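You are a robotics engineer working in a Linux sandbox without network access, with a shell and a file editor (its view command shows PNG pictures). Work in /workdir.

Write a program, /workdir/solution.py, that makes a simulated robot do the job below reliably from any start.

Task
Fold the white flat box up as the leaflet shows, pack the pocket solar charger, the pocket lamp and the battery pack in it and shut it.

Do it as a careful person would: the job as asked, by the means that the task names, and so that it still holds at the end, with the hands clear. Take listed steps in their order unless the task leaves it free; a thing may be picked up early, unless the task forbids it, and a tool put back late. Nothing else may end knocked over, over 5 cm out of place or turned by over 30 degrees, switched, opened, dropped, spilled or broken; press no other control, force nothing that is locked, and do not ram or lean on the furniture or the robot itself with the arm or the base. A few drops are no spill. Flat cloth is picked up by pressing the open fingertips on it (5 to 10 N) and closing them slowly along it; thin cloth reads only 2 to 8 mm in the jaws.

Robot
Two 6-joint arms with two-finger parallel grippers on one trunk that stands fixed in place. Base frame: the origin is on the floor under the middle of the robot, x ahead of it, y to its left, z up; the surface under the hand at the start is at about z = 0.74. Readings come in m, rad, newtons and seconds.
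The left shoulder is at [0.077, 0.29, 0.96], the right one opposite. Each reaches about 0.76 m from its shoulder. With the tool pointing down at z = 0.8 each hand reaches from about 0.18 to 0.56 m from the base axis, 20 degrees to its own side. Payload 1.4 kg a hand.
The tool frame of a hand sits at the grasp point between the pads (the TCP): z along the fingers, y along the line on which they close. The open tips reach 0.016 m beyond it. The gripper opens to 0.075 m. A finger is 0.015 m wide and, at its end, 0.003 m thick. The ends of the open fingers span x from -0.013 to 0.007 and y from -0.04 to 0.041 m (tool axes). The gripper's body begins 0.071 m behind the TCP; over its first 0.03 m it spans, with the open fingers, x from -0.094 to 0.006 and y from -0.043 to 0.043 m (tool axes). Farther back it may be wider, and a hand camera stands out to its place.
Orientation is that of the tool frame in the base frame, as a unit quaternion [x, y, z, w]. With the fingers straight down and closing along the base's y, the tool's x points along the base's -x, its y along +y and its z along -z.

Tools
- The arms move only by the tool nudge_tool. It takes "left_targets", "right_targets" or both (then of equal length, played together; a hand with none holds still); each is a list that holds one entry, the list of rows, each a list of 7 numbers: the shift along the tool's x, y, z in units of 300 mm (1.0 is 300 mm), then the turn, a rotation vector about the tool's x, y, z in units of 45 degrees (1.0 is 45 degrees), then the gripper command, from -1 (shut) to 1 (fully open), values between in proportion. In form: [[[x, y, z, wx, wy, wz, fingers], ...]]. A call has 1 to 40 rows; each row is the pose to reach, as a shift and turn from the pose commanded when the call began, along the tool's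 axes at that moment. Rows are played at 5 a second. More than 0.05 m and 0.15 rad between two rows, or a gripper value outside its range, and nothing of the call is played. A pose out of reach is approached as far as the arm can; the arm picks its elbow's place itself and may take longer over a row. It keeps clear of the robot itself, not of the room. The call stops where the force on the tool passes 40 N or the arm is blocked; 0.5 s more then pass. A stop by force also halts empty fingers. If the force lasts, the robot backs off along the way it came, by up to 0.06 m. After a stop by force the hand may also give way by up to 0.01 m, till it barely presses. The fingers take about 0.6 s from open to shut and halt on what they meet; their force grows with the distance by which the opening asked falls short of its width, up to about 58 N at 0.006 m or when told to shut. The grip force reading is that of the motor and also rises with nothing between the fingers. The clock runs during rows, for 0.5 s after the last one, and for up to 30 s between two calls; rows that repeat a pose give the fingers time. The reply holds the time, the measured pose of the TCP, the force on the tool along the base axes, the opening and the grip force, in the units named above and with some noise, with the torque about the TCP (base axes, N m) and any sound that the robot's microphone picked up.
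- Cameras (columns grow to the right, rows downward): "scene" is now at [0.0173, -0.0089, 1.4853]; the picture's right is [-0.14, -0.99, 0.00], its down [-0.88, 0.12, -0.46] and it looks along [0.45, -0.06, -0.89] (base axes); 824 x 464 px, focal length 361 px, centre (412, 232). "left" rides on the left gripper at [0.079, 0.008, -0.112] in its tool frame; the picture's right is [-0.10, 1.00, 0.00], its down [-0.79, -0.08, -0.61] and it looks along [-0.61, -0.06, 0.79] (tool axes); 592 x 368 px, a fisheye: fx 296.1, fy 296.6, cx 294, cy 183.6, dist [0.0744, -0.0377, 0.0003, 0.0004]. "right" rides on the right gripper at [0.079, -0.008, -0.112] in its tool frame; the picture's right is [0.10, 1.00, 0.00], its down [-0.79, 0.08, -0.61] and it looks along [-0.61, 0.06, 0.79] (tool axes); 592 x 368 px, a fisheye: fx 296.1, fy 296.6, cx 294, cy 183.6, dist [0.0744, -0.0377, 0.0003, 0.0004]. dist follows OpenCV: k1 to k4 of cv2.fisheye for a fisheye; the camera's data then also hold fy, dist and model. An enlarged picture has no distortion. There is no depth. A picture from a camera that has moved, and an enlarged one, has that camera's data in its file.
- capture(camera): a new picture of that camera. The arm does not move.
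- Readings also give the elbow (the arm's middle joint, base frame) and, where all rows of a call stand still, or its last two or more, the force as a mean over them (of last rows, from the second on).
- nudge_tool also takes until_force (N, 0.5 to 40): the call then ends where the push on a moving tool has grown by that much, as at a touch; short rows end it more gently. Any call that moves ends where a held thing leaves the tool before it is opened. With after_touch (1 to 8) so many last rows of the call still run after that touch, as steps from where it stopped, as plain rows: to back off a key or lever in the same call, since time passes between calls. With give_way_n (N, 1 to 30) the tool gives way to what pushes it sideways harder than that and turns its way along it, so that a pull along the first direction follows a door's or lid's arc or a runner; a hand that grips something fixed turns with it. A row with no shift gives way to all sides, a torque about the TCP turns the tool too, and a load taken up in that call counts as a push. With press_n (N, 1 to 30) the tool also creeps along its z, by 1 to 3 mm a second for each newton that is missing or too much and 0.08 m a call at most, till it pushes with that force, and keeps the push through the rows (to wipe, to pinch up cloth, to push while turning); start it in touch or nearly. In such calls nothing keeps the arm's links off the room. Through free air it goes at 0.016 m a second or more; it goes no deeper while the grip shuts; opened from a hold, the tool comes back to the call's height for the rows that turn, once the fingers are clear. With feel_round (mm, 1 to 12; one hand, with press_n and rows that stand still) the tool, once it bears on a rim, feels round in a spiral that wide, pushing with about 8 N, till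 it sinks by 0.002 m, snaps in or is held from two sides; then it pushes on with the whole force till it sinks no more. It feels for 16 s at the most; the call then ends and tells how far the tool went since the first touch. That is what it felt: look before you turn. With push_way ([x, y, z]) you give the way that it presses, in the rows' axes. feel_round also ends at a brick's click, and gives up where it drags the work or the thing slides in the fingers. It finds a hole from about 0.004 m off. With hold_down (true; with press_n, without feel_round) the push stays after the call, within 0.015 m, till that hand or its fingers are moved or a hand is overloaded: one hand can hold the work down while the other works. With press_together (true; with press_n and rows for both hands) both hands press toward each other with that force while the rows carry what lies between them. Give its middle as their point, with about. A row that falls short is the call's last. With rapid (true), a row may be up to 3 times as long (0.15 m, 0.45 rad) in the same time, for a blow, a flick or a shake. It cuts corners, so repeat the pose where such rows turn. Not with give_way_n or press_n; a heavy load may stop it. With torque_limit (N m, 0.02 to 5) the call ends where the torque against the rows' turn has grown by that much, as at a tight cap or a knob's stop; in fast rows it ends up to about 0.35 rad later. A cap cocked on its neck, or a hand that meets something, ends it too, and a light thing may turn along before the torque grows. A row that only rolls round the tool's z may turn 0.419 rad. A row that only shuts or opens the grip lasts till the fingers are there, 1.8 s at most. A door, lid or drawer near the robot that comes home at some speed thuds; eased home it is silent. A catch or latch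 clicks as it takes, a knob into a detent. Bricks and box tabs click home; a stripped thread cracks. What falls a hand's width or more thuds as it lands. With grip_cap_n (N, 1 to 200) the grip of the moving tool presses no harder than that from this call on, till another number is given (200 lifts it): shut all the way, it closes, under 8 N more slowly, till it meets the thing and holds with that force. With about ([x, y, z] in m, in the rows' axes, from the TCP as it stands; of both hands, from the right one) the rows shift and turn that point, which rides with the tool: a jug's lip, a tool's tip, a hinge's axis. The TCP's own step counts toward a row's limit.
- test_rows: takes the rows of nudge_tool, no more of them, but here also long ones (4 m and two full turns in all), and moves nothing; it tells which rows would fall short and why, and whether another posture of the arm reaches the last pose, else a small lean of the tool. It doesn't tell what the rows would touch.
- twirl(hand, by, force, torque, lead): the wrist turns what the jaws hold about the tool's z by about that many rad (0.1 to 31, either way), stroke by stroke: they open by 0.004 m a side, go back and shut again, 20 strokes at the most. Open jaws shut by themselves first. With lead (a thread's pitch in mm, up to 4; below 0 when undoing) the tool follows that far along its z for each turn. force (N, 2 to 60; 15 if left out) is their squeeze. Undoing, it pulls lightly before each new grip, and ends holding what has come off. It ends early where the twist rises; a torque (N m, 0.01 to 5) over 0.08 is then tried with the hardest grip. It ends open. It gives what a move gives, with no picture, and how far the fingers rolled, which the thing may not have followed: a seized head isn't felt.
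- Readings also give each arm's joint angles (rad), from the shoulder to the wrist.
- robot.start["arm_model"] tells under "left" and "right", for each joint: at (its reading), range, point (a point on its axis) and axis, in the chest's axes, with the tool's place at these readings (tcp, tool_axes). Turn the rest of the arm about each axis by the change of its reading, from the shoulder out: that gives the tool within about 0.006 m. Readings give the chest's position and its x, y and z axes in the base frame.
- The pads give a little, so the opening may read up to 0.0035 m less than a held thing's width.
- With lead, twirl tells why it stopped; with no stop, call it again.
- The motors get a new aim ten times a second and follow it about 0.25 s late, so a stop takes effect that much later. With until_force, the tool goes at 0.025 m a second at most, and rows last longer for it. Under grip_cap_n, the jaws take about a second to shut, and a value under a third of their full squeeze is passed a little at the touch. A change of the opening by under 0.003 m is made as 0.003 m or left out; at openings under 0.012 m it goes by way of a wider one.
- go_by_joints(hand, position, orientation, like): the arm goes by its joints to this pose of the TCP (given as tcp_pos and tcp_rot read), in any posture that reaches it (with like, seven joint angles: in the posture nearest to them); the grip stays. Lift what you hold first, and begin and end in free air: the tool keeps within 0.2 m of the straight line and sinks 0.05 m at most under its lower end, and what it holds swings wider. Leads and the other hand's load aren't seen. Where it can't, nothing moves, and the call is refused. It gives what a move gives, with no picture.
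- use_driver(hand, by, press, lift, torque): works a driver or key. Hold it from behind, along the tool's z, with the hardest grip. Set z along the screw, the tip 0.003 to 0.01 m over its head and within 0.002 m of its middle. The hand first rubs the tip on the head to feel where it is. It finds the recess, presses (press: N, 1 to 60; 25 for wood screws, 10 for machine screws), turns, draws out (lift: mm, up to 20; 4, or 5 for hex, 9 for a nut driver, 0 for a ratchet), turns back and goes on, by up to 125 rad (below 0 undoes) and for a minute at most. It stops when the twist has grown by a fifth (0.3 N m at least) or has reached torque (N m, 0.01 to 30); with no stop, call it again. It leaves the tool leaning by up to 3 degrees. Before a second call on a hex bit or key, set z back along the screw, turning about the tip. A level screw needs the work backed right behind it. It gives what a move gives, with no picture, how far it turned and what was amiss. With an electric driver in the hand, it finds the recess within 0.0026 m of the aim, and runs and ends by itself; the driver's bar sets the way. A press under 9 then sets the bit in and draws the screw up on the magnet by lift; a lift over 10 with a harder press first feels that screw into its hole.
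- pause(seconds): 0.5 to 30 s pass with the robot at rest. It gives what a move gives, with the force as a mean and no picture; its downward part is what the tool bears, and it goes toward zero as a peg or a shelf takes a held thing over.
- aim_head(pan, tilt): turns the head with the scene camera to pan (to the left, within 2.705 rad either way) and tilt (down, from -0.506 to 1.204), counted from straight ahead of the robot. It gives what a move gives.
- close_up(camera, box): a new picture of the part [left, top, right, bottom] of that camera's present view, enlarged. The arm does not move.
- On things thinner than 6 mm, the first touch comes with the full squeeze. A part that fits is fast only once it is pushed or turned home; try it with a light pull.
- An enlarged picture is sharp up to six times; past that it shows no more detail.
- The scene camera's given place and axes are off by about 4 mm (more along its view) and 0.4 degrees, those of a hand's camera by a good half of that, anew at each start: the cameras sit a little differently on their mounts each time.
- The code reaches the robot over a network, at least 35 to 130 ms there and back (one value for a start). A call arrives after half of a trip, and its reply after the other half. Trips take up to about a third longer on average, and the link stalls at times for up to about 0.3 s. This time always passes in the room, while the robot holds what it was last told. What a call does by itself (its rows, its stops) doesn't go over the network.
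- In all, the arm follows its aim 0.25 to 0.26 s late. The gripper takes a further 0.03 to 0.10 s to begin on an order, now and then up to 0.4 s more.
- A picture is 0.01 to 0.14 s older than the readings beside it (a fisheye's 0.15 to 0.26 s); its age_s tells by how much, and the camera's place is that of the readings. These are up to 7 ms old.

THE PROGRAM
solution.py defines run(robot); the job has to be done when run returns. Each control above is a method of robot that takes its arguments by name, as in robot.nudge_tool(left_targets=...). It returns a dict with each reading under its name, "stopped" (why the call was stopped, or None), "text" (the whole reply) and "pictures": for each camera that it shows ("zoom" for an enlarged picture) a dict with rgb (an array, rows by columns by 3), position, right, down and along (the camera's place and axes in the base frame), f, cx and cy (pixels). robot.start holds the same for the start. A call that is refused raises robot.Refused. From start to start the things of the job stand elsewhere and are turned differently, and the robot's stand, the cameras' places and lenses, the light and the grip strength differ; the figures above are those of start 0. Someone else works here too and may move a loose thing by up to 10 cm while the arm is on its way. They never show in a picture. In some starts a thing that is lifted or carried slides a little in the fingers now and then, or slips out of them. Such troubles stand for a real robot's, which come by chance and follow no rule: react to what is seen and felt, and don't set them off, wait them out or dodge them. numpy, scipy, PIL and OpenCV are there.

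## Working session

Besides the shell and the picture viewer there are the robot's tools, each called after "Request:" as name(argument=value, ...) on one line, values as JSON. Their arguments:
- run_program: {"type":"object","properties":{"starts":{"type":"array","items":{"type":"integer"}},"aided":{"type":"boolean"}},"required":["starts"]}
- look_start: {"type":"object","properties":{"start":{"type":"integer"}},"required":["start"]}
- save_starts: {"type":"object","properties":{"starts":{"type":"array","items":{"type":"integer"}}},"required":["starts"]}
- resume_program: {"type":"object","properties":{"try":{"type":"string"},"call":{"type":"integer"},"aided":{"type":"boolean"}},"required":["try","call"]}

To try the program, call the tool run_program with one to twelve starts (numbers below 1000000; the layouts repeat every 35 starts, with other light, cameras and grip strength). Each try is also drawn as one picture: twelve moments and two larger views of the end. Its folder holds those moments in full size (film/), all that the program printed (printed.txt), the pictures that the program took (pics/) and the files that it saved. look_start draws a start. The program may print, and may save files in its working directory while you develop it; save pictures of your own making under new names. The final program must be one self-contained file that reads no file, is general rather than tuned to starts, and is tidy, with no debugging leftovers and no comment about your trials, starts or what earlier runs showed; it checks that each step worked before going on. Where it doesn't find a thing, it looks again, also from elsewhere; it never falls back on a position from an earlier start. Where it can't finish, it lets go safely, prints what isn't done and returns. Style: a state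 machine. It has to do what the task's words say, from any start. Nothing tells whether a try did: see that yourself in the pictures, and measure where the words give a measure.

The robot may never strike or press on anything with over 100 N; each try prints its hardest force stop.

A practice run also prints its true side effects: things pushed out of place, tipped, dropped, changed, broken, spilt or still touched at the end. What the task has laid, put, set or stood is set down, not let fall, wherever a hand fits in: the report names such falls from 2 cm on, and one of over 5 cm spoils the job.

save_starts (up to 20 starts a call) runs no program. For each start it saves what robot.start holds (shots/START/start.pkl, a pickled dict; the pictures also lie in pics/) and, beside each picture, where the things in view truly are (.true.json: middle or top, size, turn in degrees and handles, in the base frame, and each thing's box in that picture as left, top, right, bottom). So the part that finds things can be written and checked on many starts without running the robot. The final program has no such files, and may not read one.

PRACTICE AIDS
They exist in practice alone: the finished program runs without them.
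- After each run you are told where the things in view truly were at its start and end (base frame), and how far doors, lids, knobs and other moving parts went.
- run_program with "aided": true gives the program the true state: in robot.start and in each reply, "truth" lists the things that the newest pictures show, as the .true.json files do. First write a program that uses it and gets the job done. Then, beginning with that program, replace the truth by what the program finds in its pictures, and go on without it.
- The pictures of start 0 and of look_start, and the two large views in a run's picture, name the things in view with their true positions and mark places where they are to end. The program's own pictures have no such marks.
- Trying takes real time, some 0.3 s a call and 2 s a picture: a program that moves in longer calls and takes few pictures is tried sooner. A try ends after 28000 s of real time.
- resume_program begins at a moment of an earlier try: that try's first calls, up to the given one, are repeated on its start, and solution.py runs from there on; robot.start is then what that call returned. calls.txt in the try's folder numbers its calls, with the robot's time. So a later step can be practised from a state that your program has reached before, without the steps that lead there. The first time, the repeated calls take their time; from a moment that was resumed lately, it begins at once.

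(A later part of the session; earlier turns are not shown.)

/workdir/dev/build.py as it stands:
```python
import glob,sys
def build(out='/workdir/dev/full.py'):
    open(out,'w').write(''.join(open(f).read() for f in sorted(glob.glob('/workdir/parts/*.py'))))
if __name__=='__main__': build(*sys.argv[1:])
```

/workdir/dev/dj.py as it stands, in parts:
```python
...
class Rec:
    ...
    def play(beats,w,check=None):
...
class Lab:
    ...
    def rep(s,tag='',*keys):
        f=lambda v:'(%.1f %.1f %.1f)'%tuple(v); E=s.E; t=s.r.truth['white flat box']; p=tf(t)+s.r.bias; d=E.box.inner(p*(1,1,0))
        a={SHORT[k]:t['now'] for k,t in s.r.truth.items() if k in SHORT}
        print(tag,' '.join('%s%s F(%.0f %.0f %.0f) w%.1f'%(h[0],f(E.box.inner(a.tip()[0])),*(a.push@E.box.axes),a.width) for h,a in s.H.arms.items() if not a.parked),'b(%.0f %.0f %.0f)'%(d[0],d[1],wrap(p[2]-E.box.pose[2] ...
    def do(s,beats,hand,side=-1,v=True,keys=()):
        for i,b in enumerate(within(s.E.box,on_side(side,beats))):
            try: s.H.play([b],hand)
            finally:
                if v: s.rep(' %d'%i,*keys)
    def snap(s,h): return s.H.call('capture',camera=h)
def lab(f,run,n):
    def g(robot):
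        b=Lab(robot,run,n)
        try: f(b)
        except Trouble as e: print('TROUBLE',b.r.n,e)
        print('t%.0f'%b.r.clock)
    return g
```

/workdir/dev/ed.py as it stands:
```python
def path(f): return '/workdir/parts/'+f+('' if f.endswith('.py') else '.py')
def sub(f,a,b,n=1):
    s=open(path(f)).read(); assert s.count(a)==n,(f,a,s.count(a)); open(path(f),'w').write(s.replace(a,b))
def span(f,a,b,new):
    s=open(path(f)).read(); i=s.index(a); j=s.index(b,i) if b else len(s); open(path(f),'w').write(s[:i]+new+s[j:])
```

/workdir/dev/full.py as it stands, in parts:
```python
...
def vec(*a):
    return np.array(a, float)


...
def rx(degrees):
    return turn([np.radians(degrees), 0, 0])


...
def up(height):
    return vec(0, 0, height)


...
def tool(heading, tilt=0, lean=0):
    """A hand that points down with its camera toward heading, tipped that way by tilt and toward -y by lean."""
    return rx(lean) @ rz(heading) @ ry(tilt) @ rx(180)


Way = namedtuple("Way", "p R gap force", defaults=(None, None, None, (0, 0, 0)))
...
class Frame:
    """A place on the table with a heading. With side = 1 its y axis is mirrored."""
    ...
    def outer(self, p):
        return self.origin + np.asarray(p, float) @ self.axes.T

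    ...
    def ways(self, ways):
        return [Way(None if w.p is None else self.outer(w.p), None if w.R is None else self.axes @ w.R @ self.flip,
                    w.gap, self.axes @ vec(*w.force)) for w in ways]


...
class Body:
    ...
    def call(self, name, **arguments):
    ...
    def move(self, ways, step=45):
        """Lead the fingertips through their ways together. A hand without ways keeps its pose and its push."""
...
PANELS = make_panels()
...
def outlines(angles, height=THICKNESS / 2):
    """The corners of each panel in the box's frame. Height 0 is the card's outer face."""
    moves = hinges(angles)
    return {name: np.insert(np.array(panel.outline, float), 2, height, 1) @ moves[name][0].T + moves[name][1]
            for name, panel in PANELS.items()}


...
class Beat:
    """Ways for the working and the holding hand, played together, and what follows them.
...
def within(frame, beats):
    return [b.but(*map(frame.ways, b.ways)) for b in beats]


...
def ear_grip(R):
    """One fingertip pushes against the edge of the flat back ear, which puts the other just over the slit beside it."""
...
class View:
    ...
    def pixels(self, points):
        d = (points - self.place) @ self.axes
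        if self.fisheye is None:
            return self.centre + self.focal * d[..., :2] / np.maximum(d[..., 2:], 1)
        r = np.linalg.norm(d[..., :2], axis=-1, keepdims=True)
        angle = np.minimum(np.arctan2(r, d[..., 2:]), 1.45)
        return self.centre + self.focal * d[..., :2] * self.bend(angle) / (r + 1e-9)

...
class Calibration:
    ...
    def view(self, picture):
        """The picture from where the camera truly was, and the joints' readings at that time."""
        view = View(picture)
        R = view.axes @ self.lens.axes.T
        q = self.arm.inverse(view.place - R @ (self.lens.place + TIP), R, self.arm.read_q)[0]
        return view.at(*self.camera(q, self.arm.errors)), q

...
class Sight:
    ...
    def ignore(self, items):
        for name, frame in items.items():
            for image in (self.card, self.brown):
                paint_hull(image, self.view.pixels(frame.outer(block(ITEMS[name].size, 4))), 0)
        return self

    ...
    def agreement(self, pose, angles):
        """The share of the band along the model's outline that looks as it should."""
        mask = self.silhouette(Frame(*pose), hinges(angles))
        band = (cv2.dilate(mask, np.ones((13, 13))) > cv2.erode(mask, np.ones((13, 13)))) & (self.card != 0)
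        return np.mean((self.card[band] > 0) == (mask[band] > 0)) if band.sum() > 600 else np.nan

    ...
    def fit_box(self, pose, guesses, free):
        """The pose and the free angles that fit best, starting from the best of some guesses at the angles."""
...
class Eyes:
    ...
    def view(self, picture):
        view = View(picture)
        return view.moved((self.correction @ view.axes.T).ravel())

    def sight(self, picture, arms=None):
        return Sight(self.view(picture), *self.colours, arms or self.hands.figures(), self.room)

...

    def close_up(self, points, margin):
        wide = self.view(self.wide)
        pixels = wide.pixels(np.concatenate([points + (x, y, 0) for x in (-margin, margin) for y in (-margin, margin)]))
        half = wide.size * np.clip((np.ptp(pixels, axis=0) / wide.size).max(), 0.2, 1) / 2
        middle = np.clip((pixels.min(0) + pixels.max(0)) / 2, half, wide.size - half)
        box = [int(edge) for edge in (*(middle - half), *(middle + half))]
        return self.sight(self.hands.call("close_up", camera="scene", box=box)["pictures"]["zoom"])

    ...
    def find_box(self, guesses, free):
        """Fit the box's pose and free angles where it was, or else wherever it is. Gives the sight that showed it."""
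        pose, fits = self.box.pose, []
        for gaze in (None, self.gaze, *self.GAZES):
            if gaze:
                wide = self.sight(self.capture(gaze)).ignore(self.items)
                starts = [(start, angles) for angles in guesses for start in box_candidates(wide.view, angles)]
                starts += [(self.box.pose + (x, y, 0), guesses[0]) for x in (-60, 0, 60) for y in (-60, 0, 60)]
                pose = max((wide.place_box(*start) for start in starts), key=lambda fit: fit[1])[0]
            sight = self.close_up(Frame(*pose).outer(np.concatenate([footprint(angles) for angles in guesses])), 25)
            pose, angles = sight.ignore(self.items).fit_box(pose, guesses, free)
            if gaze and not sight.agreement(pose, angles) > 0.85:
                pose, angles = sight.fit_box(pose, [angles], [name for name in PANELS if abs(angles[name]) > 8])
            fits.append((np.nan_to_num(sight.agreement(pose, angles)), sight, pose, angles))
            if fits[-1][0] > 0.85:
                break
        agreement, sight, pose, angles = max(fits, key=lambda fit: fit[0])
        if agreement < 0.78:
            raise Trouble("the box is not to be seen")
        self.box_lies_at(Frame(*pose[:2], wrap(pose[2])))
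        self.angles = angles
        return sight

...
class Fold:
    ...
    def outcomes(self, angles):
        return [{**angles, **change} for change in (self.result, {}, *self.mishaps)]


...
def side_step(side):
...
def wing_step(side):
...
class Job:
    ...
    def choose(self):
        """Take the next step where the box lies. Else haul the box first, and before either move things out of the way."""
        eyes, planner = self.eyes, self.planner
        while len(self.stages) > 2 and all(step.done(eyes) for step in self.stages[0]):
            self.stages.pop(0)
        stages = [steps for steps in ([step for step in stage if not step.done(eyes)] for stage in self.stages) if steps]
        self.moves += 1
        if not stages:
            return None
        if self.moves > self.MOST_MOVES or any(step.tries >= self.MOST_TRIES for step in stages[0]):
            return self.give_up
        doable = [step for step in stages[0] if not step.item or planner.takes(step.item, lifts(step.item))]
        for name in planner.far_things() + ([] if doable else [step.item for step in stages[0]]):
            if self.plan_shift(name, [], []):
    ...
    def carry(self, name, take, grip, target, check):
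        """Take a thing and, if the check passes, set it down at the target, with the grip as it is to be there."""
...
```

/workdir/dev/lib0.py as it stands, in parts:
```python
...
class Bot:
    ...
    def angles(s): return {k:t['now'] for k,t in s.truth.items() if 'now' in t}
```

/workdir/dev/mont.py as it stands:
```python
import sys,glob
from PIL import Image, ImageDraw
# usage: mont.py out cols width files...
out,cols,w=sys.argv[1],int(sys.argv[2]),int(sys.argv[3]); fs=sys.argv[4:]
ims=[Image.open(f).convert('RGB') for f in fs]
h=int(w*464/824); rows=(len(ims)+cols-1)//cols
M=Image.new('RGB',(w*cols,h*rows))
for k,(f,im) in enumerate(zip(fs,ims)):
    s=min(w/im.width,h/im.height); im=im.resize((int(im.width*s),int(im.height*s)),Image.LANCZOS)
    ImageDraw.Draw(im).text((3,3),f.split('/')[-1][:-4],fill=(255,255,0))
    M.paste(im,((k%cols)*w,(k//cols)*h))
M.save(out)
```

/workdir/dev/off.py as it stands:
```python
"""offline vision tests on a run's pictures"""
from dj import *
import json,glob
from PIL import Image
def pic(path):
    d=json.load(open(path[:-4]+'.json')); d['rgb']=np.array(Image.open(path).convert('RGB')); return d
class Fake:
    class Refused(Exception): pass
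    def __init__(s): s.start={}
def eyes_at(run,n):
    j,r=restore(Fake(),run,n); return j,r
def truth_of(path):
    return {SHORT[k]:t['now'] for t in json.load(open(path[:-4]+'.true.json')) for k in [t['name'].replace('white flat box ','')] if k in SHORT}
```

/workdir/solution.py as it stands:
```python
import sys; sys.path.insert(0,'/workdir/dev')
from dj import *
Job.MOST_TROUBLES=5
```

```bash
cd /workdir; for d in runs/0{54,55,56,57,58,59,60,61,62,63,64,65,66}_*; do echo "# $d $(head -c 100 $d/solution.py | tr '\n' ' ')"; grep -E "lid|lw|rw" $d/printed.txt | grep -v "^ qe" | tail -7 | cut -c1-130; done
```

```text
# runs/054_start63 import sys; sys.path.insert(0,'/workdir/dev') from sk import * def f(b):     b.find(); K=('lw','lid'
top (166 85 11) F (0 0 -0) lw 120 lid -1 bw -0 
off (165 112 54) F (0 1 0) lw 66 lid -0 bw 0 box (2 -1 2) 0 0
down (166 80 4) F (-1 -4 -27) lw 66 lid 0 bw -0 box (2 -1 2) 0 0
105 w47 (168 71 15) F (-1 0 0) lw 79 lid 0 bw -0 box (-2 -8 1) -3 0
top w26 (167 65 6) F (3 -1 1) lw 78 lid 0 bw -0 box (-5 -15 2) -7 0
off (165 81 81) F (-1 -1 1) lw 66 lid 0 bw -0 box (-5 -15 2) -7 0
carried 351.0 42.0 -81.0 fw 89 wt 88 iw 91 rfe 90 rs 92 lfe 90 bw 0 ls 91 rbe 77 lbe 97 lid 0 rw 98 lw 66 fl 103
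# runs/055_start63 import sys; sys.path.insert(0,'/workdir/dev') from sk import * def f(b):     b.find(); K=('lw','lid'
down (167 80 3) F (1 -4 -28) lw 66 lid 0 bw -0 
105 w46 (167 64 8) F (0 -2 -28) lw 112 lid 0 bw -0 
top w25 (166 58 2) F (1 0 -25) lw 158 lid 0 bw -0 
off (165 77 80) F (-0 2 0) lw 93 lid 0 bw -0 
carried 363.0 11.0 -80.0 fw 89 wt 88 iw 91 rfe 90 rs 92 lfe 90 bw 0 ls 91 rbe 90 lbe 97 lid -0 rw 98 lw 93 fl 103
# runs/056_start63 import sys; sys.path.insert(0,'/workdir/dev') from sk import * def f(b):     b.find(); K=('bw','lid'
80 (-12 -1 58) F (-2 2 -2) bw 91 lid 86 fl 103 rw 98 lw 93 wt 88 box (-1 0 11) 0 9
90 (-13 -1 45) F (-1 1 -1) bw 90 lid 91 fl 103 rw 98 lw 93 wt 88 box (-4 -0 1) 0 0
F5 (-13 -1 41) F (0 -1 -2) bw 90 lid 94 fl 103 rw 98 lw 93 wt 88 box (-4 -0 1) 0 0
F10 (-12 -1 40) F (-1 1 -7) bw 91 lid 94 fl 104 rw 98 lw 93 wt 88 box (-4 -0 1) 0 0
F20 (-11 -2 38) F (1 1 -18) bw 91 lid 94 fl 104 rw 98 lw 93 wt 88 box (-4 -0 1) 0 0
off (-7 -1 116) F (-0 0 0) bw 74 lid 60 fl 103 rw 98 lw 93 wt 88 box (-8 -1 4) 0 3
fw 89 wt 88 iw 90 rfe 90 rs 92 lfe 90 bw 52 ls 91 rbe 90 lbe 90 lid 56 rw 97 lw 92 fl 103
# runs/057_start63 import sys; sys.path.insert(0,'/workdir/dev') from sk import * def f(b):     b.find(); h='right'; o=
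top (190 0 19) F (-0 1 -2) fl 118 lid 0 bw -0 box (-7 3 2) 1 0
off (223 -0 54) F (0 0 1) fl 65 lid -0 bw -0 box (-5 2 2) 1 0
down (194 2 4) F (-3 0 -26) fl 65 lid 0 bw -0 box (-5 2 1) 1 0
105 w46 (177 1 8) F (-4 2 -27) fl 101 lid 0 bw -0 box (-5 2 2) 1 0
top w22 (172 3 -1) F (0 -0 -26) fl 170 lid 0 bw -0 box (-5 2 2) 1 0
off (191 0 83) F (-2 2 0) fl 101 lid 0 bw -0 box (-5 2 2) 1 0
fw 89 wt 83 iw 96 rfe 90 rs 91 lfe 90 bw 0 ls 91 rbe 88 lbe 97 lid 0 rw 49 lw 54 fl 101
# runs/058_start63 import sys; sys.path.insert(0,'/workdir/dev') from sk import * def f(b):     b.find(); K=('bw','lid'
58 (-8 -2 91) F (-3 -0 -4) bw 91 lid 52 fl 101 rw 46 lw 46 wt 85 box (-1 -3 11) -2 10
70 (-14 -1 78) F (-2 0 -5) bw 91 lid 66 fl 101 rw 23 lw 23 wt 85 box (-1 -3 10) -2 9
80 (-13 -2 60) F (-4 2 -7) bw 91 lid 80 fl 101 rw 23 lw -1 wt 85 box (-1 -3 8) -2 7
90 (-7 -2 45) F (-4 2 -8) bw 91 lid 89 fl 101 rw 23 lw -27 wt 85 box (-1 -3 1) -2 0
F15 (-6 -2 44) F (-1 -0 -11) bw 91 lid 89 fl 101 rw 23 lw -19 wt 85 box (-1 -3 1) -2 0
off (-7 -1 115) F (0 -1 0) bw 72 lid 65 fl 101 rw -5 lw -6 wt 85 box (-1 -3 2) -2 0
fw 89 wt 85 iw 94 rfe 90 rs 89 lfe 90 bw 42 ls 89 rbe 89 lbe 97 lid 50 rw -5 lw -6 fl 101
# runs/059_start63 import sys; sys.path.insert(0,'/workdir/dev') from sk import * def f(b):     b.find()     for s,top,
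58 (-6 -0 87) F (-3 0 -2) bw 11 lid 107 fl 102 rw 42 lw 65 wt 89 box (-69 -1 18) 6 17
70 (-13 -3 67) F (-1 -1 1) bw 4 lid 77 fl 102 rw 42 lw 65 wt 89 box (-118 0 8) 1 6
80 (-13 -6 49) F (-1 1 -0) bw 2 lid 63 fl 102 rw 42 lw 65 wt 89 box (-156 -3 1) 1 0
90 (-9 -5 32) F (-1 3 -1) bw 1 lid 61 fl 102 rw 42 lw 65 wt 89 box (-159 -2 1) 1 0
F15 (8 -15 6) F (-0 -0 -0) bw 1 lid 54 fl 102 rw 42 lw 65 wt 89 box (-161 -2 1) 0 0
off (-8 -0 120) F (0 2 1) bw 0 lid 50 fl 102 rw 42 lw 65 wt 89 box (-163 -2 1) 1 0
fw 89 wt 89 iw 90 rfe 90 rs 89 lfe 90 bw 0 ls 90 rbe 74 lbe 97 lid 50 rw 42 lw 65 fl 102
# runs/060_start63 import sys; sys.path.insert(0,'/workdir/dev') from sk import * def unbend(b,to):     press(b,'left',
-36 (-47 -2 54) F (2 0 2) bw 91 lid 52 fl 121 box (-23 1 1) -1 0
82 (-11 0 76) F (-4 -0 -11) bw 91 lid 53 fl 121 box (-23 1 1) -1 0
away (-87 0 69) F (-1 0 1) bw 91 lid 70 fl 82 box (-23 1 1) -1 0
F7 (-18 1 61) F (-2 1 -13) bw 91 lid 71 fl 80 box (-23 1 1) -1 0
F15 (-17 1 59) F (-2 -0 -20) bw 90 lid 72 fl 78 box (-23 1 1) -1 0
off (-11 -2 118) F (-0 -0 1) bw 84 lid 70 fl 64 box (-25 0 1) -1 0
fw 89 wt 88 iw 91 rfe 90 rs 92 lfe 90 bw 70 ls 91 rbe 90 lbe 91 lid 49 rw 98 lw 93 fl 64
# runs/061_start63 import sys,time; sys.path.insert(0,'/workdir/dev') from sk import * def f(b):     b.find(); K=('bw',
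bw 19 lid 21 fl 104
on (4 -10 16) F (-1 2 -1) bw 19 lid 18 fl 104 box (-203 0 20) 0 19
T120 real 66 (11 -0 125) F (-1 0 1) bw 19 lid 22 fl 104 box (-202 0 20) 0 19
bw 19 lid 21 fl 104
on (2 -10 16) F (0 -1 0) bw 19 lid 17 fl 104 box (-203 0 20) 0 19
T120 real 68 (11 0 126) F (1 0 0) bw 19 lid 22 fl 104 box (-203 0 20) 0 19
bw 19 lid 21 fl 104
# runs/062_start63 import sys,time; sys.path.insert(0,'/workdir/dev') from sk import * def f(b):     b.find(); K=('bw',
on (44 -2 114) F (-1 1 1) bw 89 lid 5 box (-10 2 1) 1 0
end (43 -1 115) F (-1 0 -0) bw 89 lid 5 box (-9 2 1) 1 0
T60 (146 -1 66) F (2 1 0) bw 48 lid 2 box (-9 2 1) 1 0
on (42 -3 114) F (-0 0 1) bw 90 lid 6 box (-9 2 1) 1 0
end (41 -2 115) F (-1 0 -0) bw 90 lid 6 box (-9 2 1) 1 0
T120 (145 -1 66) F (1 0 0) bw 48 lid 2 box (-9 2 1) 1 0
bw 48 lid 2
# runs/063_start63 import sys; sys.path.insert(0,'/workdir/dev') from sk import * def f(b):     K=('bw','lid','fl'); h=
78 (-41 2 57) F (3 -1 1) bw 90 lid 75 fl 125 box (-2 -1 1) 0 0
away (-80 1 64) F (-0 0 0) bw 91 lid 80 fl 97 box (-2 -1 1) 0 0
F6 (-1 -1 42) F (-3 1 -6) bw 91 lid 93 fl 89 box (-2 -1 1) 0 0
F12 (-0 -1 41) F (-2 0 -13) bw 91 lid 93 fl 89 box (-2 -1 1) 0 0
F20 (0 -2 39) F (-2 -1 -20) bw 91 lid 93 fl 89 box (-2 -1 1) 0 0
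off (-7 0 115) F (-1 1 1) bw 72 lid 60 fl 86 box (-9 -1 8) 0 6
fw 89 wt 88 iw 91 rfe 90 rs 92 lfe 90 bw 72 ls 91 rbe 89 lbe 89 lid 55 rw 98 lw 93 fl 86
# runs/064_start63 import sys; sys.path.insert(0,'/workdir/dev') from sk import * def f(b):     K=('bw','lid','fl'); h=
72 (-36 3 71) F (-1 -0 -0) bw 43 lid 58 fl 111 box (1 -0 15) 1 14
79 (-36 3 63) F (0 2 -1) bw 37 lid 62 fl 115 box (1 -1 11) 1 10
away (-80 -2 61) F (-1 -1 -0) bw 34 lid 61 fl 115 box (-0 -1 9) 1 7
F6 (2 -13 23) F (-0 -0 0) bw 36 lid 44 fl 76 box (-1 -1 2) 1 1
F15 (20 -20 1) F (0 0 -2) bw 34 lid 40 fl 71 box (-0 -1 1) 1 0
off (-5 -4 113) F (-1 1 2) bw 39 lid 40 fl 70 box (-0 -1 1) 1 0
fw 89 wt 88 iw 91 rfe 90 rs 92 lfe 90 bw 42 ls 91 rbe 90 lbe 92 lid 40 rw 98 lw 93 fl 66
# runs/065_start63 import sys; sys.path.insert(0,'/workdir/dev') from sk import * def f(b):     K=('bw','lid','fl'); b.
72 (-34 4 73) F (-0 1 0) bw 28 lid 56 fl 103 
79 (-34 5 66) F (0 -1 -1) bw 26 lid 60 fl 112 
away (-80 2 66) F (-0 0 1) bw 26 lid 60 fl 112 
F6 (3 -11 22) F (-1 -0 -0) bw 22 lid 48 fl 73 
F15 (7 -12 18) F (0 1 -9) bw 22 lid 48 fl 70 
off (-5 -3 113) F (0 1 1) bw 22 lid 48 fl 70 
fw 89 wt 88 iw 91 rfe 90 rs 92 lfe 90 bw 21 ls 91 rbe 90 lbe 92 lid 37 rw 90 lw 92 fl 58
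# runs/066_start63 import sys; sys.path.insert(0,'/workdir/dev') from sk import * def f(b):     K=('bw','lid','fl'); b.
72 (-47 2 59) F (5 -1 2) bw 85 lid 64 fl 53 
79 (-51 1 48) F (6 0 -0) bw 84 lid 70 fl 48 
away (-86 2 58) F (-0 1 1) bw 91 lid 83 fl 46 
F6 (2 -5 49) F (-4 0 -9) bw 91 lid 85 fl 31 
F15 (3 -6 45) F (-5 2 -19) bw 91 lid 88 fl 5 
off (-2 -2 112) F (1 -0 0) bw 75 lid 60 fl 32 box (-2 0 1) 0 0
fw 89 wt 88 iw 92 rfe 90 rs 92 lfe 90 bw 75 ls 91 rbe 90 lbe 90 lid 52 rw 90 lw 90 fl 32
```

```bash
cd /workdir; sed -n '1,215p' parts/30_plan.py
```

```text
# ---------------------------------------------------------------------------------------------------- the planning

def solid(points, radii=0):
    """Balls as rows of x, y, z and radius."""
    return np.c_[points, np.broadcast_to(radii, len(points))]


class Task:
    """A skill given to one hand, with the poses that stand for it when places are compared."""

    def __init__(self, beats, worker, grip=None):
        self.beats, self.worker, self.grip, self.failures = beats, worker, grip, 0
        self.hands = (worker, OTHER[worker])
        self.poses, self.pairs = ([], []), set()
        last, index = [Way(), Way()], [None, None]
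        for beat in beats:
            for i in range(max(map(len, beat.ways))):
                for role, ways in enumerate(beat.ways):
                    if i < len(ways):
                        last[role] = follow(last[role], ways[i])
                        index[role] = self.keep(role, last[role])
                if None not in index:
                    self.pairs.add(tuple(index))
            if beat.leave:
                index[0 if beat.ways[0] else 1] = None
        self.balls = np.concatenate([solid(Arm.hand(*way[:3]), Arm.RADII[:Arm.HAND]) for way in sum(self.poses, [])])

    def keep(self, role, way):
        for i, known in enumerate(self.poses[role]):
            if np.linalg.norm(known.p - way.p) < 14 and np.trace(known.R.T @ way.R) > 1 + 2 * cosd(7):
                if np.linalg.norm(way.force) > np.linalg.norm(known.force):
                    self.poses[role][i] = known._replace(force=way.force)
                return i
        self.poses[role].append(way)
        return len(self.poses[role]) - 1

    def gap_to(self, places, points):
        """For many places: the least room between the hands and some points."""
        return (KDTree(points).query(placed(np.atleast_2d(places), self.balls[:, :3]))[0] - self.balls[:, 3]).min(1)

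    def low_balls(self, frame):
        low = self.balls[self.balls[:, 2] - self.balls[:, 3] < 26]
        return solid(frame.outer(low[:, :3]), low[:, 3])

    def ease(self, arms, room, places, least=0):
        """For many places: the degrees left to the joints' limits, or less where room is short. Rough under least."""
        ease, alive, spin = np.full(len(places), 20.0), np.arange(len(places)), spins(places)

        def tip(way):
            return spin[alive] @ way.p + places[alive] * (1, 1, 0), spin[alive] @ way.R

        def joints(role, way):
            return arms[self.hands[role]].posture(*tip(way))[1]

        def figure(role, way):
            arm, pose = arms[self.hands[role]], tip(way)
            return arm.balls(*pose, way.gap, arm.posture(*pose)[2])

        def elbow_room(role, way):
            balls = figure(role, way)
            space = room.clearance(balls, np.linalg.norm(way.force))
            return (np.minimum(space, lookup(room.inside, balls[:, :2]).min(1) - 3) if way.force[2] < -2.5 else space) / 2

        def between_arms(a, b):
            return apart(figure(0, self.poses[0][a]), figure(1, self.poses[1][b])) / 2 - 3

        everyone = [(role, way) for role in (0, 1) for way in self.poses[role]]
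        for test, cases in ((joints, [case for k in range(4) for case in everyone[k::4]]), (elbow_room, everyone),
                            (between_arms, self.pairs)):
            for case in cases:
                if len(alive):
                    ease[alive] = np.minimum(ease[alive], test(*case))
                    alive = alive[ease[alive] > least]
        return ease - 4 * self.failures


def tasks_of(skills):
    return [Task(beats, hand) for beats in skills for hand in HANDS]


def grip_tasks(grips):
    return [Task(grip.take + grip.let, hand, grip) for grip in grips for hand in HANDS]


@functools.lru_cache(None)
def lifts(name, tilts=(0, 15, 30), skews=(None,)):
    return grip_tasks([item_grip(ITEMS[name].size, *how) for how in itertools.product(tilts, (0, 1), skews)])


def box_grips(angles):
    """The ways to hold the box in its present shape."""
    standing = [side for side, name in SIDES.items() if angles[name + " side"] > 68]
    flat = [side for side, name in SIDES.items() if angles[name + " side"] < 14]
    return side_grips(standing) + ear_grips(flat) + (front_grips() if angles["front wall"] > 80 else [])


def grid(*axes):
    return np.stack(np.meshgrid(*axes, indexing="ij"), -1).astype(float)


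def swept(shapes, balls=()):
    """The distance of each cell of the plan from some outlines and balls."""
    mask = empty_plan()
    for shape in shapes:
        paint_hull(mask, cells(shape), 1)
    for ball in balls:
        cv2.circle(mask, tuple(np.int32(cells(ball[:3]).round()).tolist()), int(round(ball[3] / CELL)), 1, -1)
    return distance_from(mask)


class Planner:
    """Chooses skills, places for the box with the hauls that lead there, and places for things in the way."""

    ENOUGH, GOOD = 1.5, 5
    TAKE, STEP_SERVED, THING_IN_THE_WAY = 9, 22, 25

    def __init__(self, arms, eyes):
        self.arms, self.eyes, self.room = arms, eyes, eyes.room
        self.stuck = set()

    def ease(self, task, places, least=0):
        return task.ease(self.arms, self.room, np.atleast_2d(places), least)

    def best_ease(self, tasks, places):
        ease = np.zeros(len(places))
        for task in tasks:
            poor = np.flatnonzero(ease < 2 * self.GOOD)
            if len(poor):
                ease[poor] = np.maximum(ease[poor], self.ease(task, places[poor], self.GOOD - 2))
        return ease

    def things(self):
        """The outlines of the things that still lie on the table."""
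        return {name: frame.outer(block(ITEMS[name].size)) for name, frame in self.eyes.items.items()
                if not self.eyes.in_tray(frame)}

    def touched(self, task, frame):
        return [name for name, points in self.things().items() if task.gap_to(frame.pose, points)[0] < 5]

    def pick(self, tasks, frame):
        """The best of some tasks at one place, or None."""
        rated = [(ease, self.touched(task, frame), task) for task in tasks for ease in self.ease(task, frame.pose)
                 if ease >= self.ENOUGH]
        rated = [(min(ease, 14) + ease / 10 - 7 * len(names), task) for ease, names, task in rated
                 if self.stuck.isdisjoint(names)]
        return max(rated, key=lambda r: r[0])[1] if rated else None

    def margins(self, places):
        """How far the box keeps from other things and from the platform, and its middle from the table's edge."""
        points = placed(places, footprint(self.eyes.angles))
        middle = placed(places, [(u, v, 0) for u in (-20, 95) for v in (-55, 55)])
        return np.stack([self.room.distance(points).min(1) - 16, points[..., 0].min(1) - 175,
                         lookup(self.room.inside, middle).min(1) - 15], -1)

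    def crowding(self, places, margin, names=ITEMS):
        """How many of some things lie within a margin of the box."""
        middle = Frame(450, -200, 0)
        near = swept([middle.outer(outline) for outline in outlines(self.eyes.angles).values()]) < margin
        count, spin = np.zeros(len(places)), spins(places)
        for points in [points for name, points in self.things().items() if name in names]:
            count += lookup(near, middle.outer((points[::2] - (places * (1, 1, 0))[:, None]) @ spin)).any(1)
        return count

    def haul_costs(self, mesh, start, grips):
        """Seconds to each place of a mesh, and the way back from it. Layer 0 is the box let go, the others held."""
        places, size = mesh.reshape(-1, 3), mesh[..., 0].size
        margins = self.margins(places)
        allowed = np.flatnonzero((margins >= np.minimum(margins[start] - 3, 0)).all(1))
        toll, index = np.zeros(size), np.arange(size).reshape(mesh.shape[:3])
        toll[allowed] = (3 * self.crowding(places[allowed], 10) + 40 * self.crowding(places[allowed], 10, self.stuck)
                         - np.minimum(margins[allowed], 0).sum(1) / 10)
        edges = [([start], [start], [1])]
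        for layer, task in enumerate(grips, 1):
            ease = np.zeros(size)
            ease[allowed] = self.ease(task, places[allowed])
            held = np.flatnonzero(ease > self.ENOUGH)
            strain = np.maximum(2 * self.GOOD - ease, 0)
            if not len(held):
                continue
            touches = task.gap_to(places[held], np.concatenate([[up(-99)], *self.things().values()])) < 5
            cost = self.TAKE + strain[held] + self.THING_IN_THE_WAY * touches + max(task.grip.slant() - 30, 0)
            edges.append((held, held + layer * size, cost))
            for shift in list(itertools.product((-1, 0, 1), repeat=3))[:13]:
                beside = np.roll(index, shift, (0, 1, 2)).ravel()[held]
                ok = (ease[beside] > self.ENOUGH) & (abs(places[beside] - places[held])[:, :2].max(1) < 21)
                a, b = held[ok], beside[ok]
                cost = np.linalg.norm(vec(0.2, 0.2, 0.35) * shift) + (toll + strain / 10)[[a, b]].mean(0)
                edges.append((a + layer * size, b + layer * size, cost))
        a, b, cost = map(np.concatenate, zip(*edges))
        graph = sparse.csr_matrix((cost, (a, b)), shape=[size * (len(grips) + 1)] * 2)
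        cost, back = dijkstra(graph, directed=False, indices=start, return_predecessors=True)
        return cost[:size] - np.minimum(margins, 0).sum(1), back

    def hauls(self, stages):
        """Hauls to a place that serves the first stage, and as many of the next as pays. Gives them and the tasks.

        A stage is a list of steps in free order, and a step a list of tasks to choose from.
        """
        pose, grips = self.eyes.box.pose, grip_tasks(box_grips(self.eyes.angles))
        mesh = grid(np.arange(220, 640, 20) + (pose[0] + 10) % 20 - 10, np.arange(-460, 260, 20) + (pose[1] + 10) % 20 - 10,
                    np.arange(-180, 180, 10) + (pose[2] + 180) % 10)
        places = mesh.reshape(-1, 3)
        start = np.linalg.norm(places - pose, axis=1).argmin()
        cost, back = self.haul_costs(mesh, start, grips)
        cost[start] = np.inf
        alive = np.flatnonzero(np.isfinite(cost))
        for margin, names in ((30, ITEMS), (30, self.stuck), (70, self.stuck), (110, self.stuck), (150, self.stuck)):
            cost[alive] += self.THING_IN_THE_WAY * self.crowding(places[alive], margin, names)
        worth = np.full(len(places), -np.inf)
        for k, stage in enumerate(stages):
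            eases = np.array([self.best_ease(tasks, places[alive]) for tasks in stage])
            served = eases > self.GOOD - 2
            gain = (served * (self.STEP_SERVED / len(stage) ** 0.5 - 2.5 * np.maximum(2 * self.GOOD - eases, 0))).sum(0)
```

```bash
cd /workdir; python3 dev/mont.py /tmp/m.png 3 600 runs/153_start207/pics/{399,401,403}_zoom.png
```

```text
(no output)
```

View /tmp/m.png

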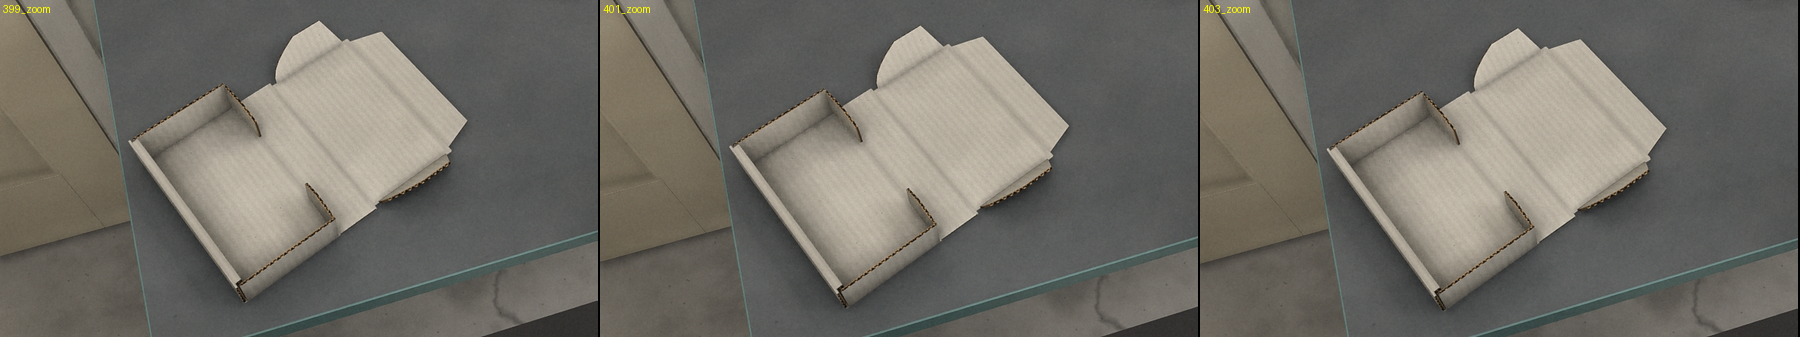

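```bash
cd /workdir/dev; cat > t1.py <<'E'
from off import *
j,r=eyes_at('153_start207',330); E=j.eyes
step=wing_step(-1); ims=[]
print(E.box.pose,{k:round(v) for k,v in E.angles.items() if v})
for name in ('399','403'):
    s=E.sight(pic('/workdir/runs/153_start207/pics/%s_zoom.png'%name)).ignore(E.items)
    pose,a=s.fit_box(E.box.pose,step.outcomes(E.angles),list(step.least)); print(pose,{k:round(v) for k,v in a.items() if v},s.agreement(pose,a))
    im=np.uint8(np.repeat((s.card[...,None]+1)*127,3,2))
    for o in outlines(a).values(): cv2.polylines(im,[np.int32(s.view.pixels(Frame(*pose).outer(o)))],True,(255,0,0))
    ims.append(im)
    pose,a=s.fit_box(pose,[a],[n for n in PANELS if abs(a[n])>8]); print(pose,{k:round(v) for k,v in a.items() if v},s.agreement(pose,a))
cv2.imwrite('/tmp/m.png',np.hstack(ims)[:,:,::-1])
E
python3 t1.py; awk '/== rw/,/== Hl\(420/' ../runs/153_start207/trace.txt | cut -c1-150
```

```text
[398.   39.5 -70.8] {'front wall': 89, 'wall top': 116, 'inner wall': 93, 'right side': 89, 'right front ear': 89, 'right back ear': 86, 'left side': 89, 'left front ear': 89, 'left back ear': 87, 'left wing': 54}
[401.5  34.5 -68.8] {'front wall': 89, 'wall top': 116, 'inner wall': 93, 'right side': 89, 'right front ear': 89, 'right back ear': 86, 'right wing': 54, 'left side': 89, 'left front ear': 89, 'left back ear': 87, 'left wing': 54} 0.7844270501501774
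[401.   37.5 -68.5] {'front wall': 131, 'wall top': 105, 'inner wall': 87, 'right side': 88, 'right front ear': 99, 'right back ear': 92, 'right wing': 51, 'left side': 90, 'left front ear': 95, 'left back ear': 89, 'left wing': 20} 0.9208925898203593
[401.5  35.  -68.7] {'front wall': 89, 'wall top': 116, 'inner wall': 93, 'right side': 89, 'right front ear': 89, 'right back ear': 86, 'right wing': 52, 'left side': 89, 'left front ear': 89, 'left back ear': 87, 'left wing': 54} 0.8022637392608755
[401.5  36.5 -68.8] {'front wall': 126, 'wall top': 103, 'inner wall': 92, 'right side': 88, 'right front ear': 98, 'right back ear': 93, 'right wing': 52, 'left side': 90, 'left front ear': 94, 'left back ear': 91, 'left wing': 21} 0.912714712471994
== rw/r4 #330 t701 [398.   39.5 -70.8] 29
  agree #335 0.95
  0 #335 l(-55 -61 56) F(-1 -1 1) w36.3  
  1 #336 l(-54 -58 29) F(0 1 -0) w9.2  
  2 #340 l(-52 -59 57) F(-1 0 0) w9.2 r(165 -151 27) F(0 -1 1) w54.0 lid -0 
  3 #341 l(-52 -59 57) F(1 1 1) w9.2 r(164 -104 27) F(-0 0 -1) w54.0  
  4 #342 l(-52 -60 57) F(-1 1 1) w9.6 r(165 -100 30) F(1 0 -1) w2.2 bw -2 rw 44 box(-3 1 2|4)
  5 #343 l(-52 -59 29) F(0 0 -3) w9.2 r(168 -98 18) F(-0 1 0) w1.9 iw 99 bw 0 lid -4 box(1 4 2|2)
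  6 #345 r(167 -98 17) F(-0 1 0) w1.9  box(1 4 2|2)
  7 #347 r(168 -80 23) F(-0 -0 -4) w1.9 rw 99 fl 4 box(3 10 0|0)
  8 #348 r(166 -125 99) F(-1 0 2) w30.0 rw 54 lid 0 fl 1 box(0 4 2|0)
  agree #350 0.78
  agree #352 0.75
  agree #352 0.84
  agree #354 0.73
  agree #354 0.93
  seen #355 [400.5  37.  -68.7] rw53 box(-3 2 0|0)
== Hl(420,17,61) #355 t748 [400.5  37.  -68.7] 
```

View /tmp/m.png

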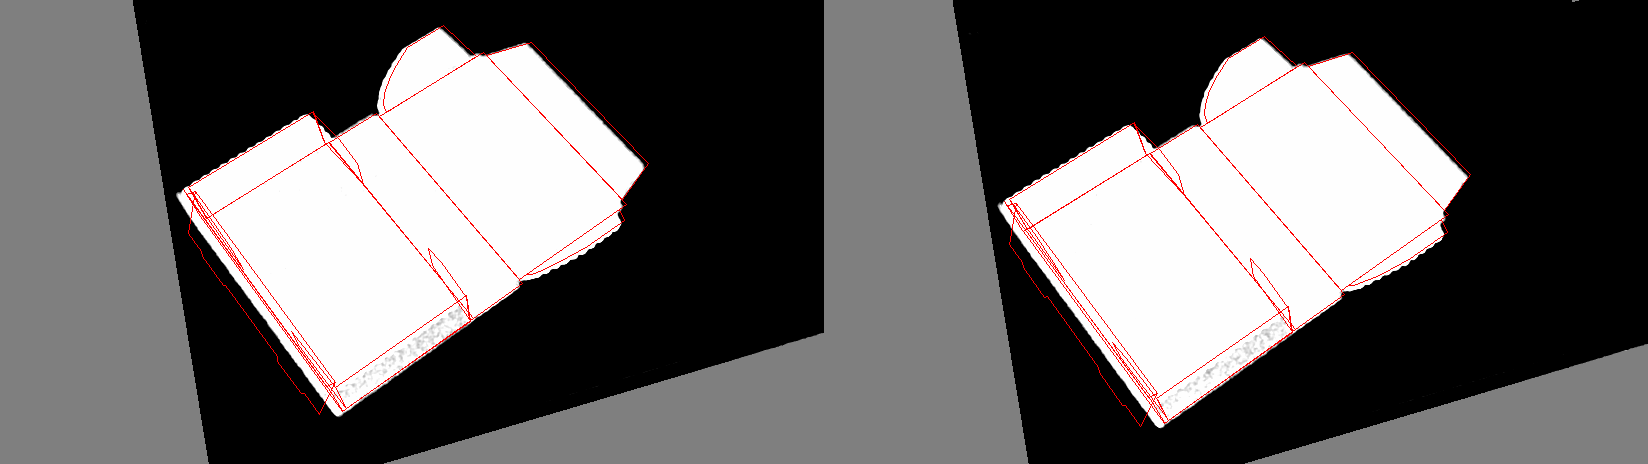

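```bash
cd /workdir/dev; cat > t0.py <<'E'
from ed import *
sub('40_see','''            if gaze and not sight.agreement(pose, angles) > 0.85:
                pose, angles = sight.fit_box(pose, [angles], [name for name in PANELS if abs(angles[name]) > 8])
''','')
sub('40_see','if agreement < 0.78:','if agreement < 0.75:')
sub('50_job','''            self.stages.pop(0)
''','''            eyes.angles.update(*[step.result for step in self.stages.pop(0) if isinstance(step, Lock)])
''')
E
python3 t0.py; cd ..; python3 dev/build.py; cat > solution.py <<'E'
import sys; sys.path.insert(0,'/workdir/dev')
from dj import *
def f(b):
    H,E=b.H,b.E
    task=side_step(-1).variants(True)[4]
    def shot():
        w=E.view(E.wide); px=w.pixels(E.box.outer(vec(60,-110,10))[None])[0]
        H.call('close_up',camera='scene',box=[int(px[0]-70),int(px[1]-40),int(px[0]+70),int(px[1]+40)]); b.snap('left')
    for i,beat in enumerate(within(E.box,task.beats)):
        if i==12:
            shot()
            H.move({'left':beat.ways[0][:3]}); b.rep('open','rs','rbe'); shot()
            p0=H.arms['left'].aim.p; p1=beat.ways[0][3].p
            for s in (0.2,0.5,1):
                H.move({'left':[Way(p0+s*(p1-p0))]}); b.rep('back','rs','rbe','bw'); shot()
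            break
        H.play([beat],'left'); b.rep(str(i),'rs')
run=lab(f,'153_start153',99)
E
python3 -c "import solution"
```

```text
(no output)
```

Request:
resume_program(try="153_start153", call=99, aided=true)

```text
start 153: the program ran to its end; ended at 189 s after 29 calls; force stops 0; side effects: pk box is still touched; pk box right back ear is still touched; pk box back is still touched; picture: runs/154_start153/film.png
truly, at the start (base frame, m): white flat box middle [0.486, -0.004, 0.741], turned 99.0 degrees; pocket solar charger middle [0.274, 0.141, 0.748], turned -154.0 degrees; white flat box inside top [0.484, -0.004, 0.743], turned 99.0 degrees; pocket lamp middle [0.38, 0.198, 0.749], turned 78.0 degrees; battery pack middle [0.519, 0.233, 0.749], turned -55.0 degrees; white flat box lid flap middle [0.266, -0.04, 0.741], turned to 0.0 degrees (shut 90.0, open 0.0); white flat box lid middle [0.335, -0.028, 0.741], turned to -0.0 degrees (shut 90.0, open 0.0); white flat box left lid wing middle [0.349, -0.136, 0.741], turned to 0.0 degrees (shut 90.0, open 0.0); white flat box right lid wing middle [0.315, 0.078, 0.741], turned to 0.0 degrees (shut 90.0, open 0.0); white flat box back wall middle [0.408, -0.016, 0.741], turned to -0.0 degrees (shut 90.0, open 0.0); white flat box right back ear middle [0.389, 0.101, 0.741], turned to 0.0 degrees (shut 90.0, open 0.0); white flat box left back ear middle [0.427, -0.134, 0.741], turned to 0.0 degrees (shut 90.0, open 0.0); white flat box right side middle [0.467, 0.114, 0.741], turned to 0.0 degrees (shut 90.0, open 0.0); white flat box right front ear middle [0.547, 0.127, 0.741], turned to -0.0 degrees (shut 90.0, open 0.0); white flat box left side middle [0.505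, -0.121, 0.741], turned to 0.0 degrees (shut 90.0, open 0.0); white flat box front wall middle [0.564, 0.009, 0.741], turned to -0.0 degrees (shut 90.0, open 0.0)
truly, at the end (base frame, m): white flat box middle [0.562, 0.034, 0.76], turned 102.0 degrees; pocket solar charger middle [0.274, 0.141, 0.748], turned -154.0 degrees; white flat box inside top [0.56, 0.034, 0.761], turned 102.0 degrees; pocket lamp middle [0.38, 0.198, 0.749], turned 78.0 degrees; battery pack middle [0.299, 0.25, 0.749], turned -89.0 degrees; white flat box right back ear middle [0.462, 0.13, 0.791], turned to 1.0 degrees (shut 90.0, open 0.0); white flat box left side middle [0.585, -0.081, 0.742], turned to 10.8 degrees (shut 90.0, open 0.0); white flat box right lid wing middle [0.388, 0.106, 0.785], turned to 0.1 degrees (shut 90.0, open 0.0); white flat box right side middle [0.539, 0.146, 0.79], turned to 20.9 degrees (shut 90.0, open 0.0); white flat box left front ear middle [0.665, -0.064, 0.741], turned to 0.6 degrees (shut 90.0, open 0.0); white flat box front wall middle [0.639, 0.05, 0.76], turned to 2.0 degrees (shut 90.0, open 0.0); white flat box wall top middle [0.665, 0.055, 0.761], turned to 0.0 degrees (shut 90.0, open 0.0); white flat box left back ear middle [0.508, -0.096, 0.743], turned to 0.1 degrees (shut 90.0, open 0.0); white flat box back wall middle [0.484, 0.018, 0.761], turned to 1.7 degrees (shut 90.0, open 0.0); white flat box inner wall middle [0.69, 0.06, 0.761], turned to 0.0 degrees (shut 90.0, open 0.0); white flat box lid middle [0.412, 0.003, 0.765], turned to 0.5 degrees (shut 90.0, open 0.0)
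truly, parts that move: white flat box lid flap turns from 90 (shut) to 0 (open) degrees: 0 at the start, 0 to 0 on the way, 0 at the end; white flat box lid turns from 90 (shut) to 0 (open) degrees: -0 at the start, -0 to 1.3 on the way, 0.5 at the end; white flat box left lid wing turns from 90 (shut) to 0 (open) degrees: 0 at the start, 0 to 0.5 on the way, 0.5 at the end; white flat box right lid wing turns from 90 (shut) to 0 (open) degrees: 0 at the start, 0 to 0.1 on the way, 0.1 at the end; white flat box back wall turns from 90 (shut) to 0 (open) degrees: -0 at the start, -1.5 to 1.7 on the way, 1.7 at the end; white flat box right back ear turns from 90 (shut) to 0 (open) degrees: 0 at the start, -1.8 to 1 on the way, 1 at the end; white flat box left back ear turns from 90 (shut) to 0 (open) degrees: 0 at the start, 0 to 0.1 on the way, 0.1 at the end; white flat box right side turns from 90 (shut) to 0 (open) degrees: 0 at the start, -0.7 to 50.1 on the way, 20.9 at the end
0 l(67.3 -127.7 18.3) F(-0 1 -0) w40.5 b(-1 -0 1) rs0
1 l(69.0 -130.4 3.4) F(-1 -1 -7) w40.5 b(-1 -0 1) rs0
2 l(72.9 -114.2 3.7) F(-1 0 -2) w40.5 b(-1 4 1) rs0
3 l(72.9 -114.2 3.7) F(-1 0 -2) w40.5 b(-1 4 1) rs0
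4 l(72.9 -114.2 3.7) F(-1 0 -2) w40.5 b(-1 4 1) rs0
5 l(72.9 -114.2 3.7) F(-1 0 -2) w40.5 b(-1 4 1) rs0
6 l(72.9 -114.2 3.7) F(-1 0 -2) w40.5 b(-1 4 1) rs0
7 l(74.0 -113.7 0.6) F(-1 1 -8) w38.4 b(-2 6 2) rs0
8 l(74.8 -110.4 19.1) F(-1 2 -1) w38.4 b(-2 -1 2) rs50
9 l(72.6 -119.6 10.0) F(2 -3 1) w38.4 b(-1 -1 2) rs21
10 l(73.1 -120.1 9.5) F(1 -1 0) w38.4 r(-29.9 55.6 13.0) F(0 -0 0) w0.0 b(-1 -1 2) rs21
11 l(73.0 -120.1 9.5) F(-1 -0 2) w38.4 r(-26.8 54.5 1.0) F(-2 -1 -12) w0.0 b(-1 -1 2) rs21
open l(73.0 -121.2 10.5) F(0 -0 2) w42.6 r(-26.8 54.0 1.3) F(-0 -2 -12) w0.0 b(-1 -2 2) rs21 rbe-0
back l(74.4 -119.1 14.3) F(-1 3 3) w42.6 r(-27.0 54.1 1.7) F(-2 -2 -14) w0.0 b(-1 -1 2) rs21 rbe0 bw0
back l(75.4 -117.1 25.9) F(0 2 4) w42.6 r(-27.1 54.4 3.7) F(-3 -3 -16) w0.0 b(0 -2 2) rs21 rbe1 bw1
back l(76.8 -111.5 50.0) F(2 2 7) w42.6 r(-27.1 55.3 8.2) F(-4 -3 -17) w0.0 b(1 1 3) rs21 rbe1 bw2
t189
```

```bash
cd /workdir; ls runs/154_start153/pics/*.png | tail -12 | tr '\n' ' '; python3 dev/mont.py /tmp/m.png 2 800 $(ls runs/154_start153/pics/*zoom.png | tail -5 | sed -n '2p;5p') $(ls runs/154_start153/pics/*left.png | tail -5 | sed -n '2p;5p')
```

```text
runs/154_start153/pics/122_zoom.png runs/154_start153/pics/141_zoom.png runs/154_start153/pics/142_left.png runs/154_start153/pics/144_zoom.png runs/154_start153/pics/145_left.png runs/154_start153/pics/147_zoom.png runs/154_start153/pics/148_left.png runs/154_start153/pics/150_zoom.png runs/154_start153/pics/151_left.png runs/154_start153/pics/153_zoom.png runs/154_start153/pics/154_left.png 
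```

View /tmp/m.png

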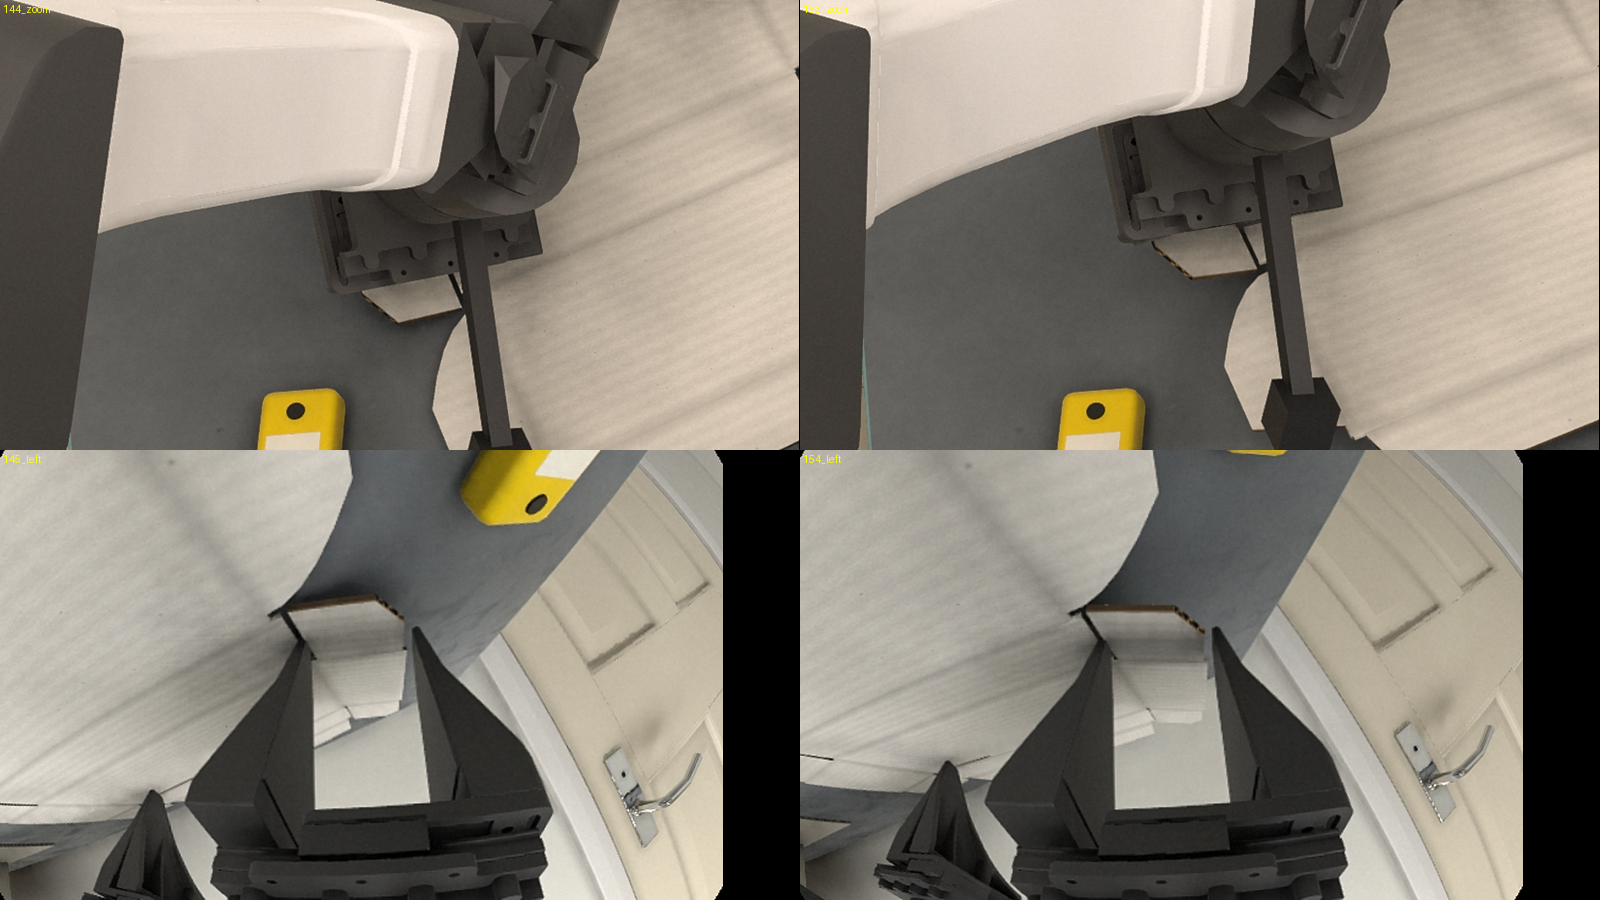

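```bash
cd /workdir; cat > solution.py <<'E'
import sys; sys.path.insert(0,'/workdir/dev')
from dj import *
def f(b):
    H,E=b.H,b.E
    crease=vec(0,-96.5,1.5); grip=ear_grip(tool(0,24))
    def rolled(a, gap=grip.carry.gap, back=0, push=1):
        return crease + rx(-a) @ (grip.carry.p - crease + up(back - 1)), rx(-a) @ grip.carry.R, gap, up(-push)
    b.do(grip.take,'left',v=False)
    b.do([Beat([rolled(a) for a in (0, 13, 26, 39, 52)], wait=1.5),Beat([rolled(52,41,0,0)]*3),Beat([rolled(52,41,12,0)]),Beat([rolled(45,41,55,0)])],'left',keys=('rs','rbe','bw'))
    print(b.r.truth['white flat box']['tilt'])
run=lab(f,'153_start153',99)
E
python3 -c "import solution"
```

```text
(no output)
```

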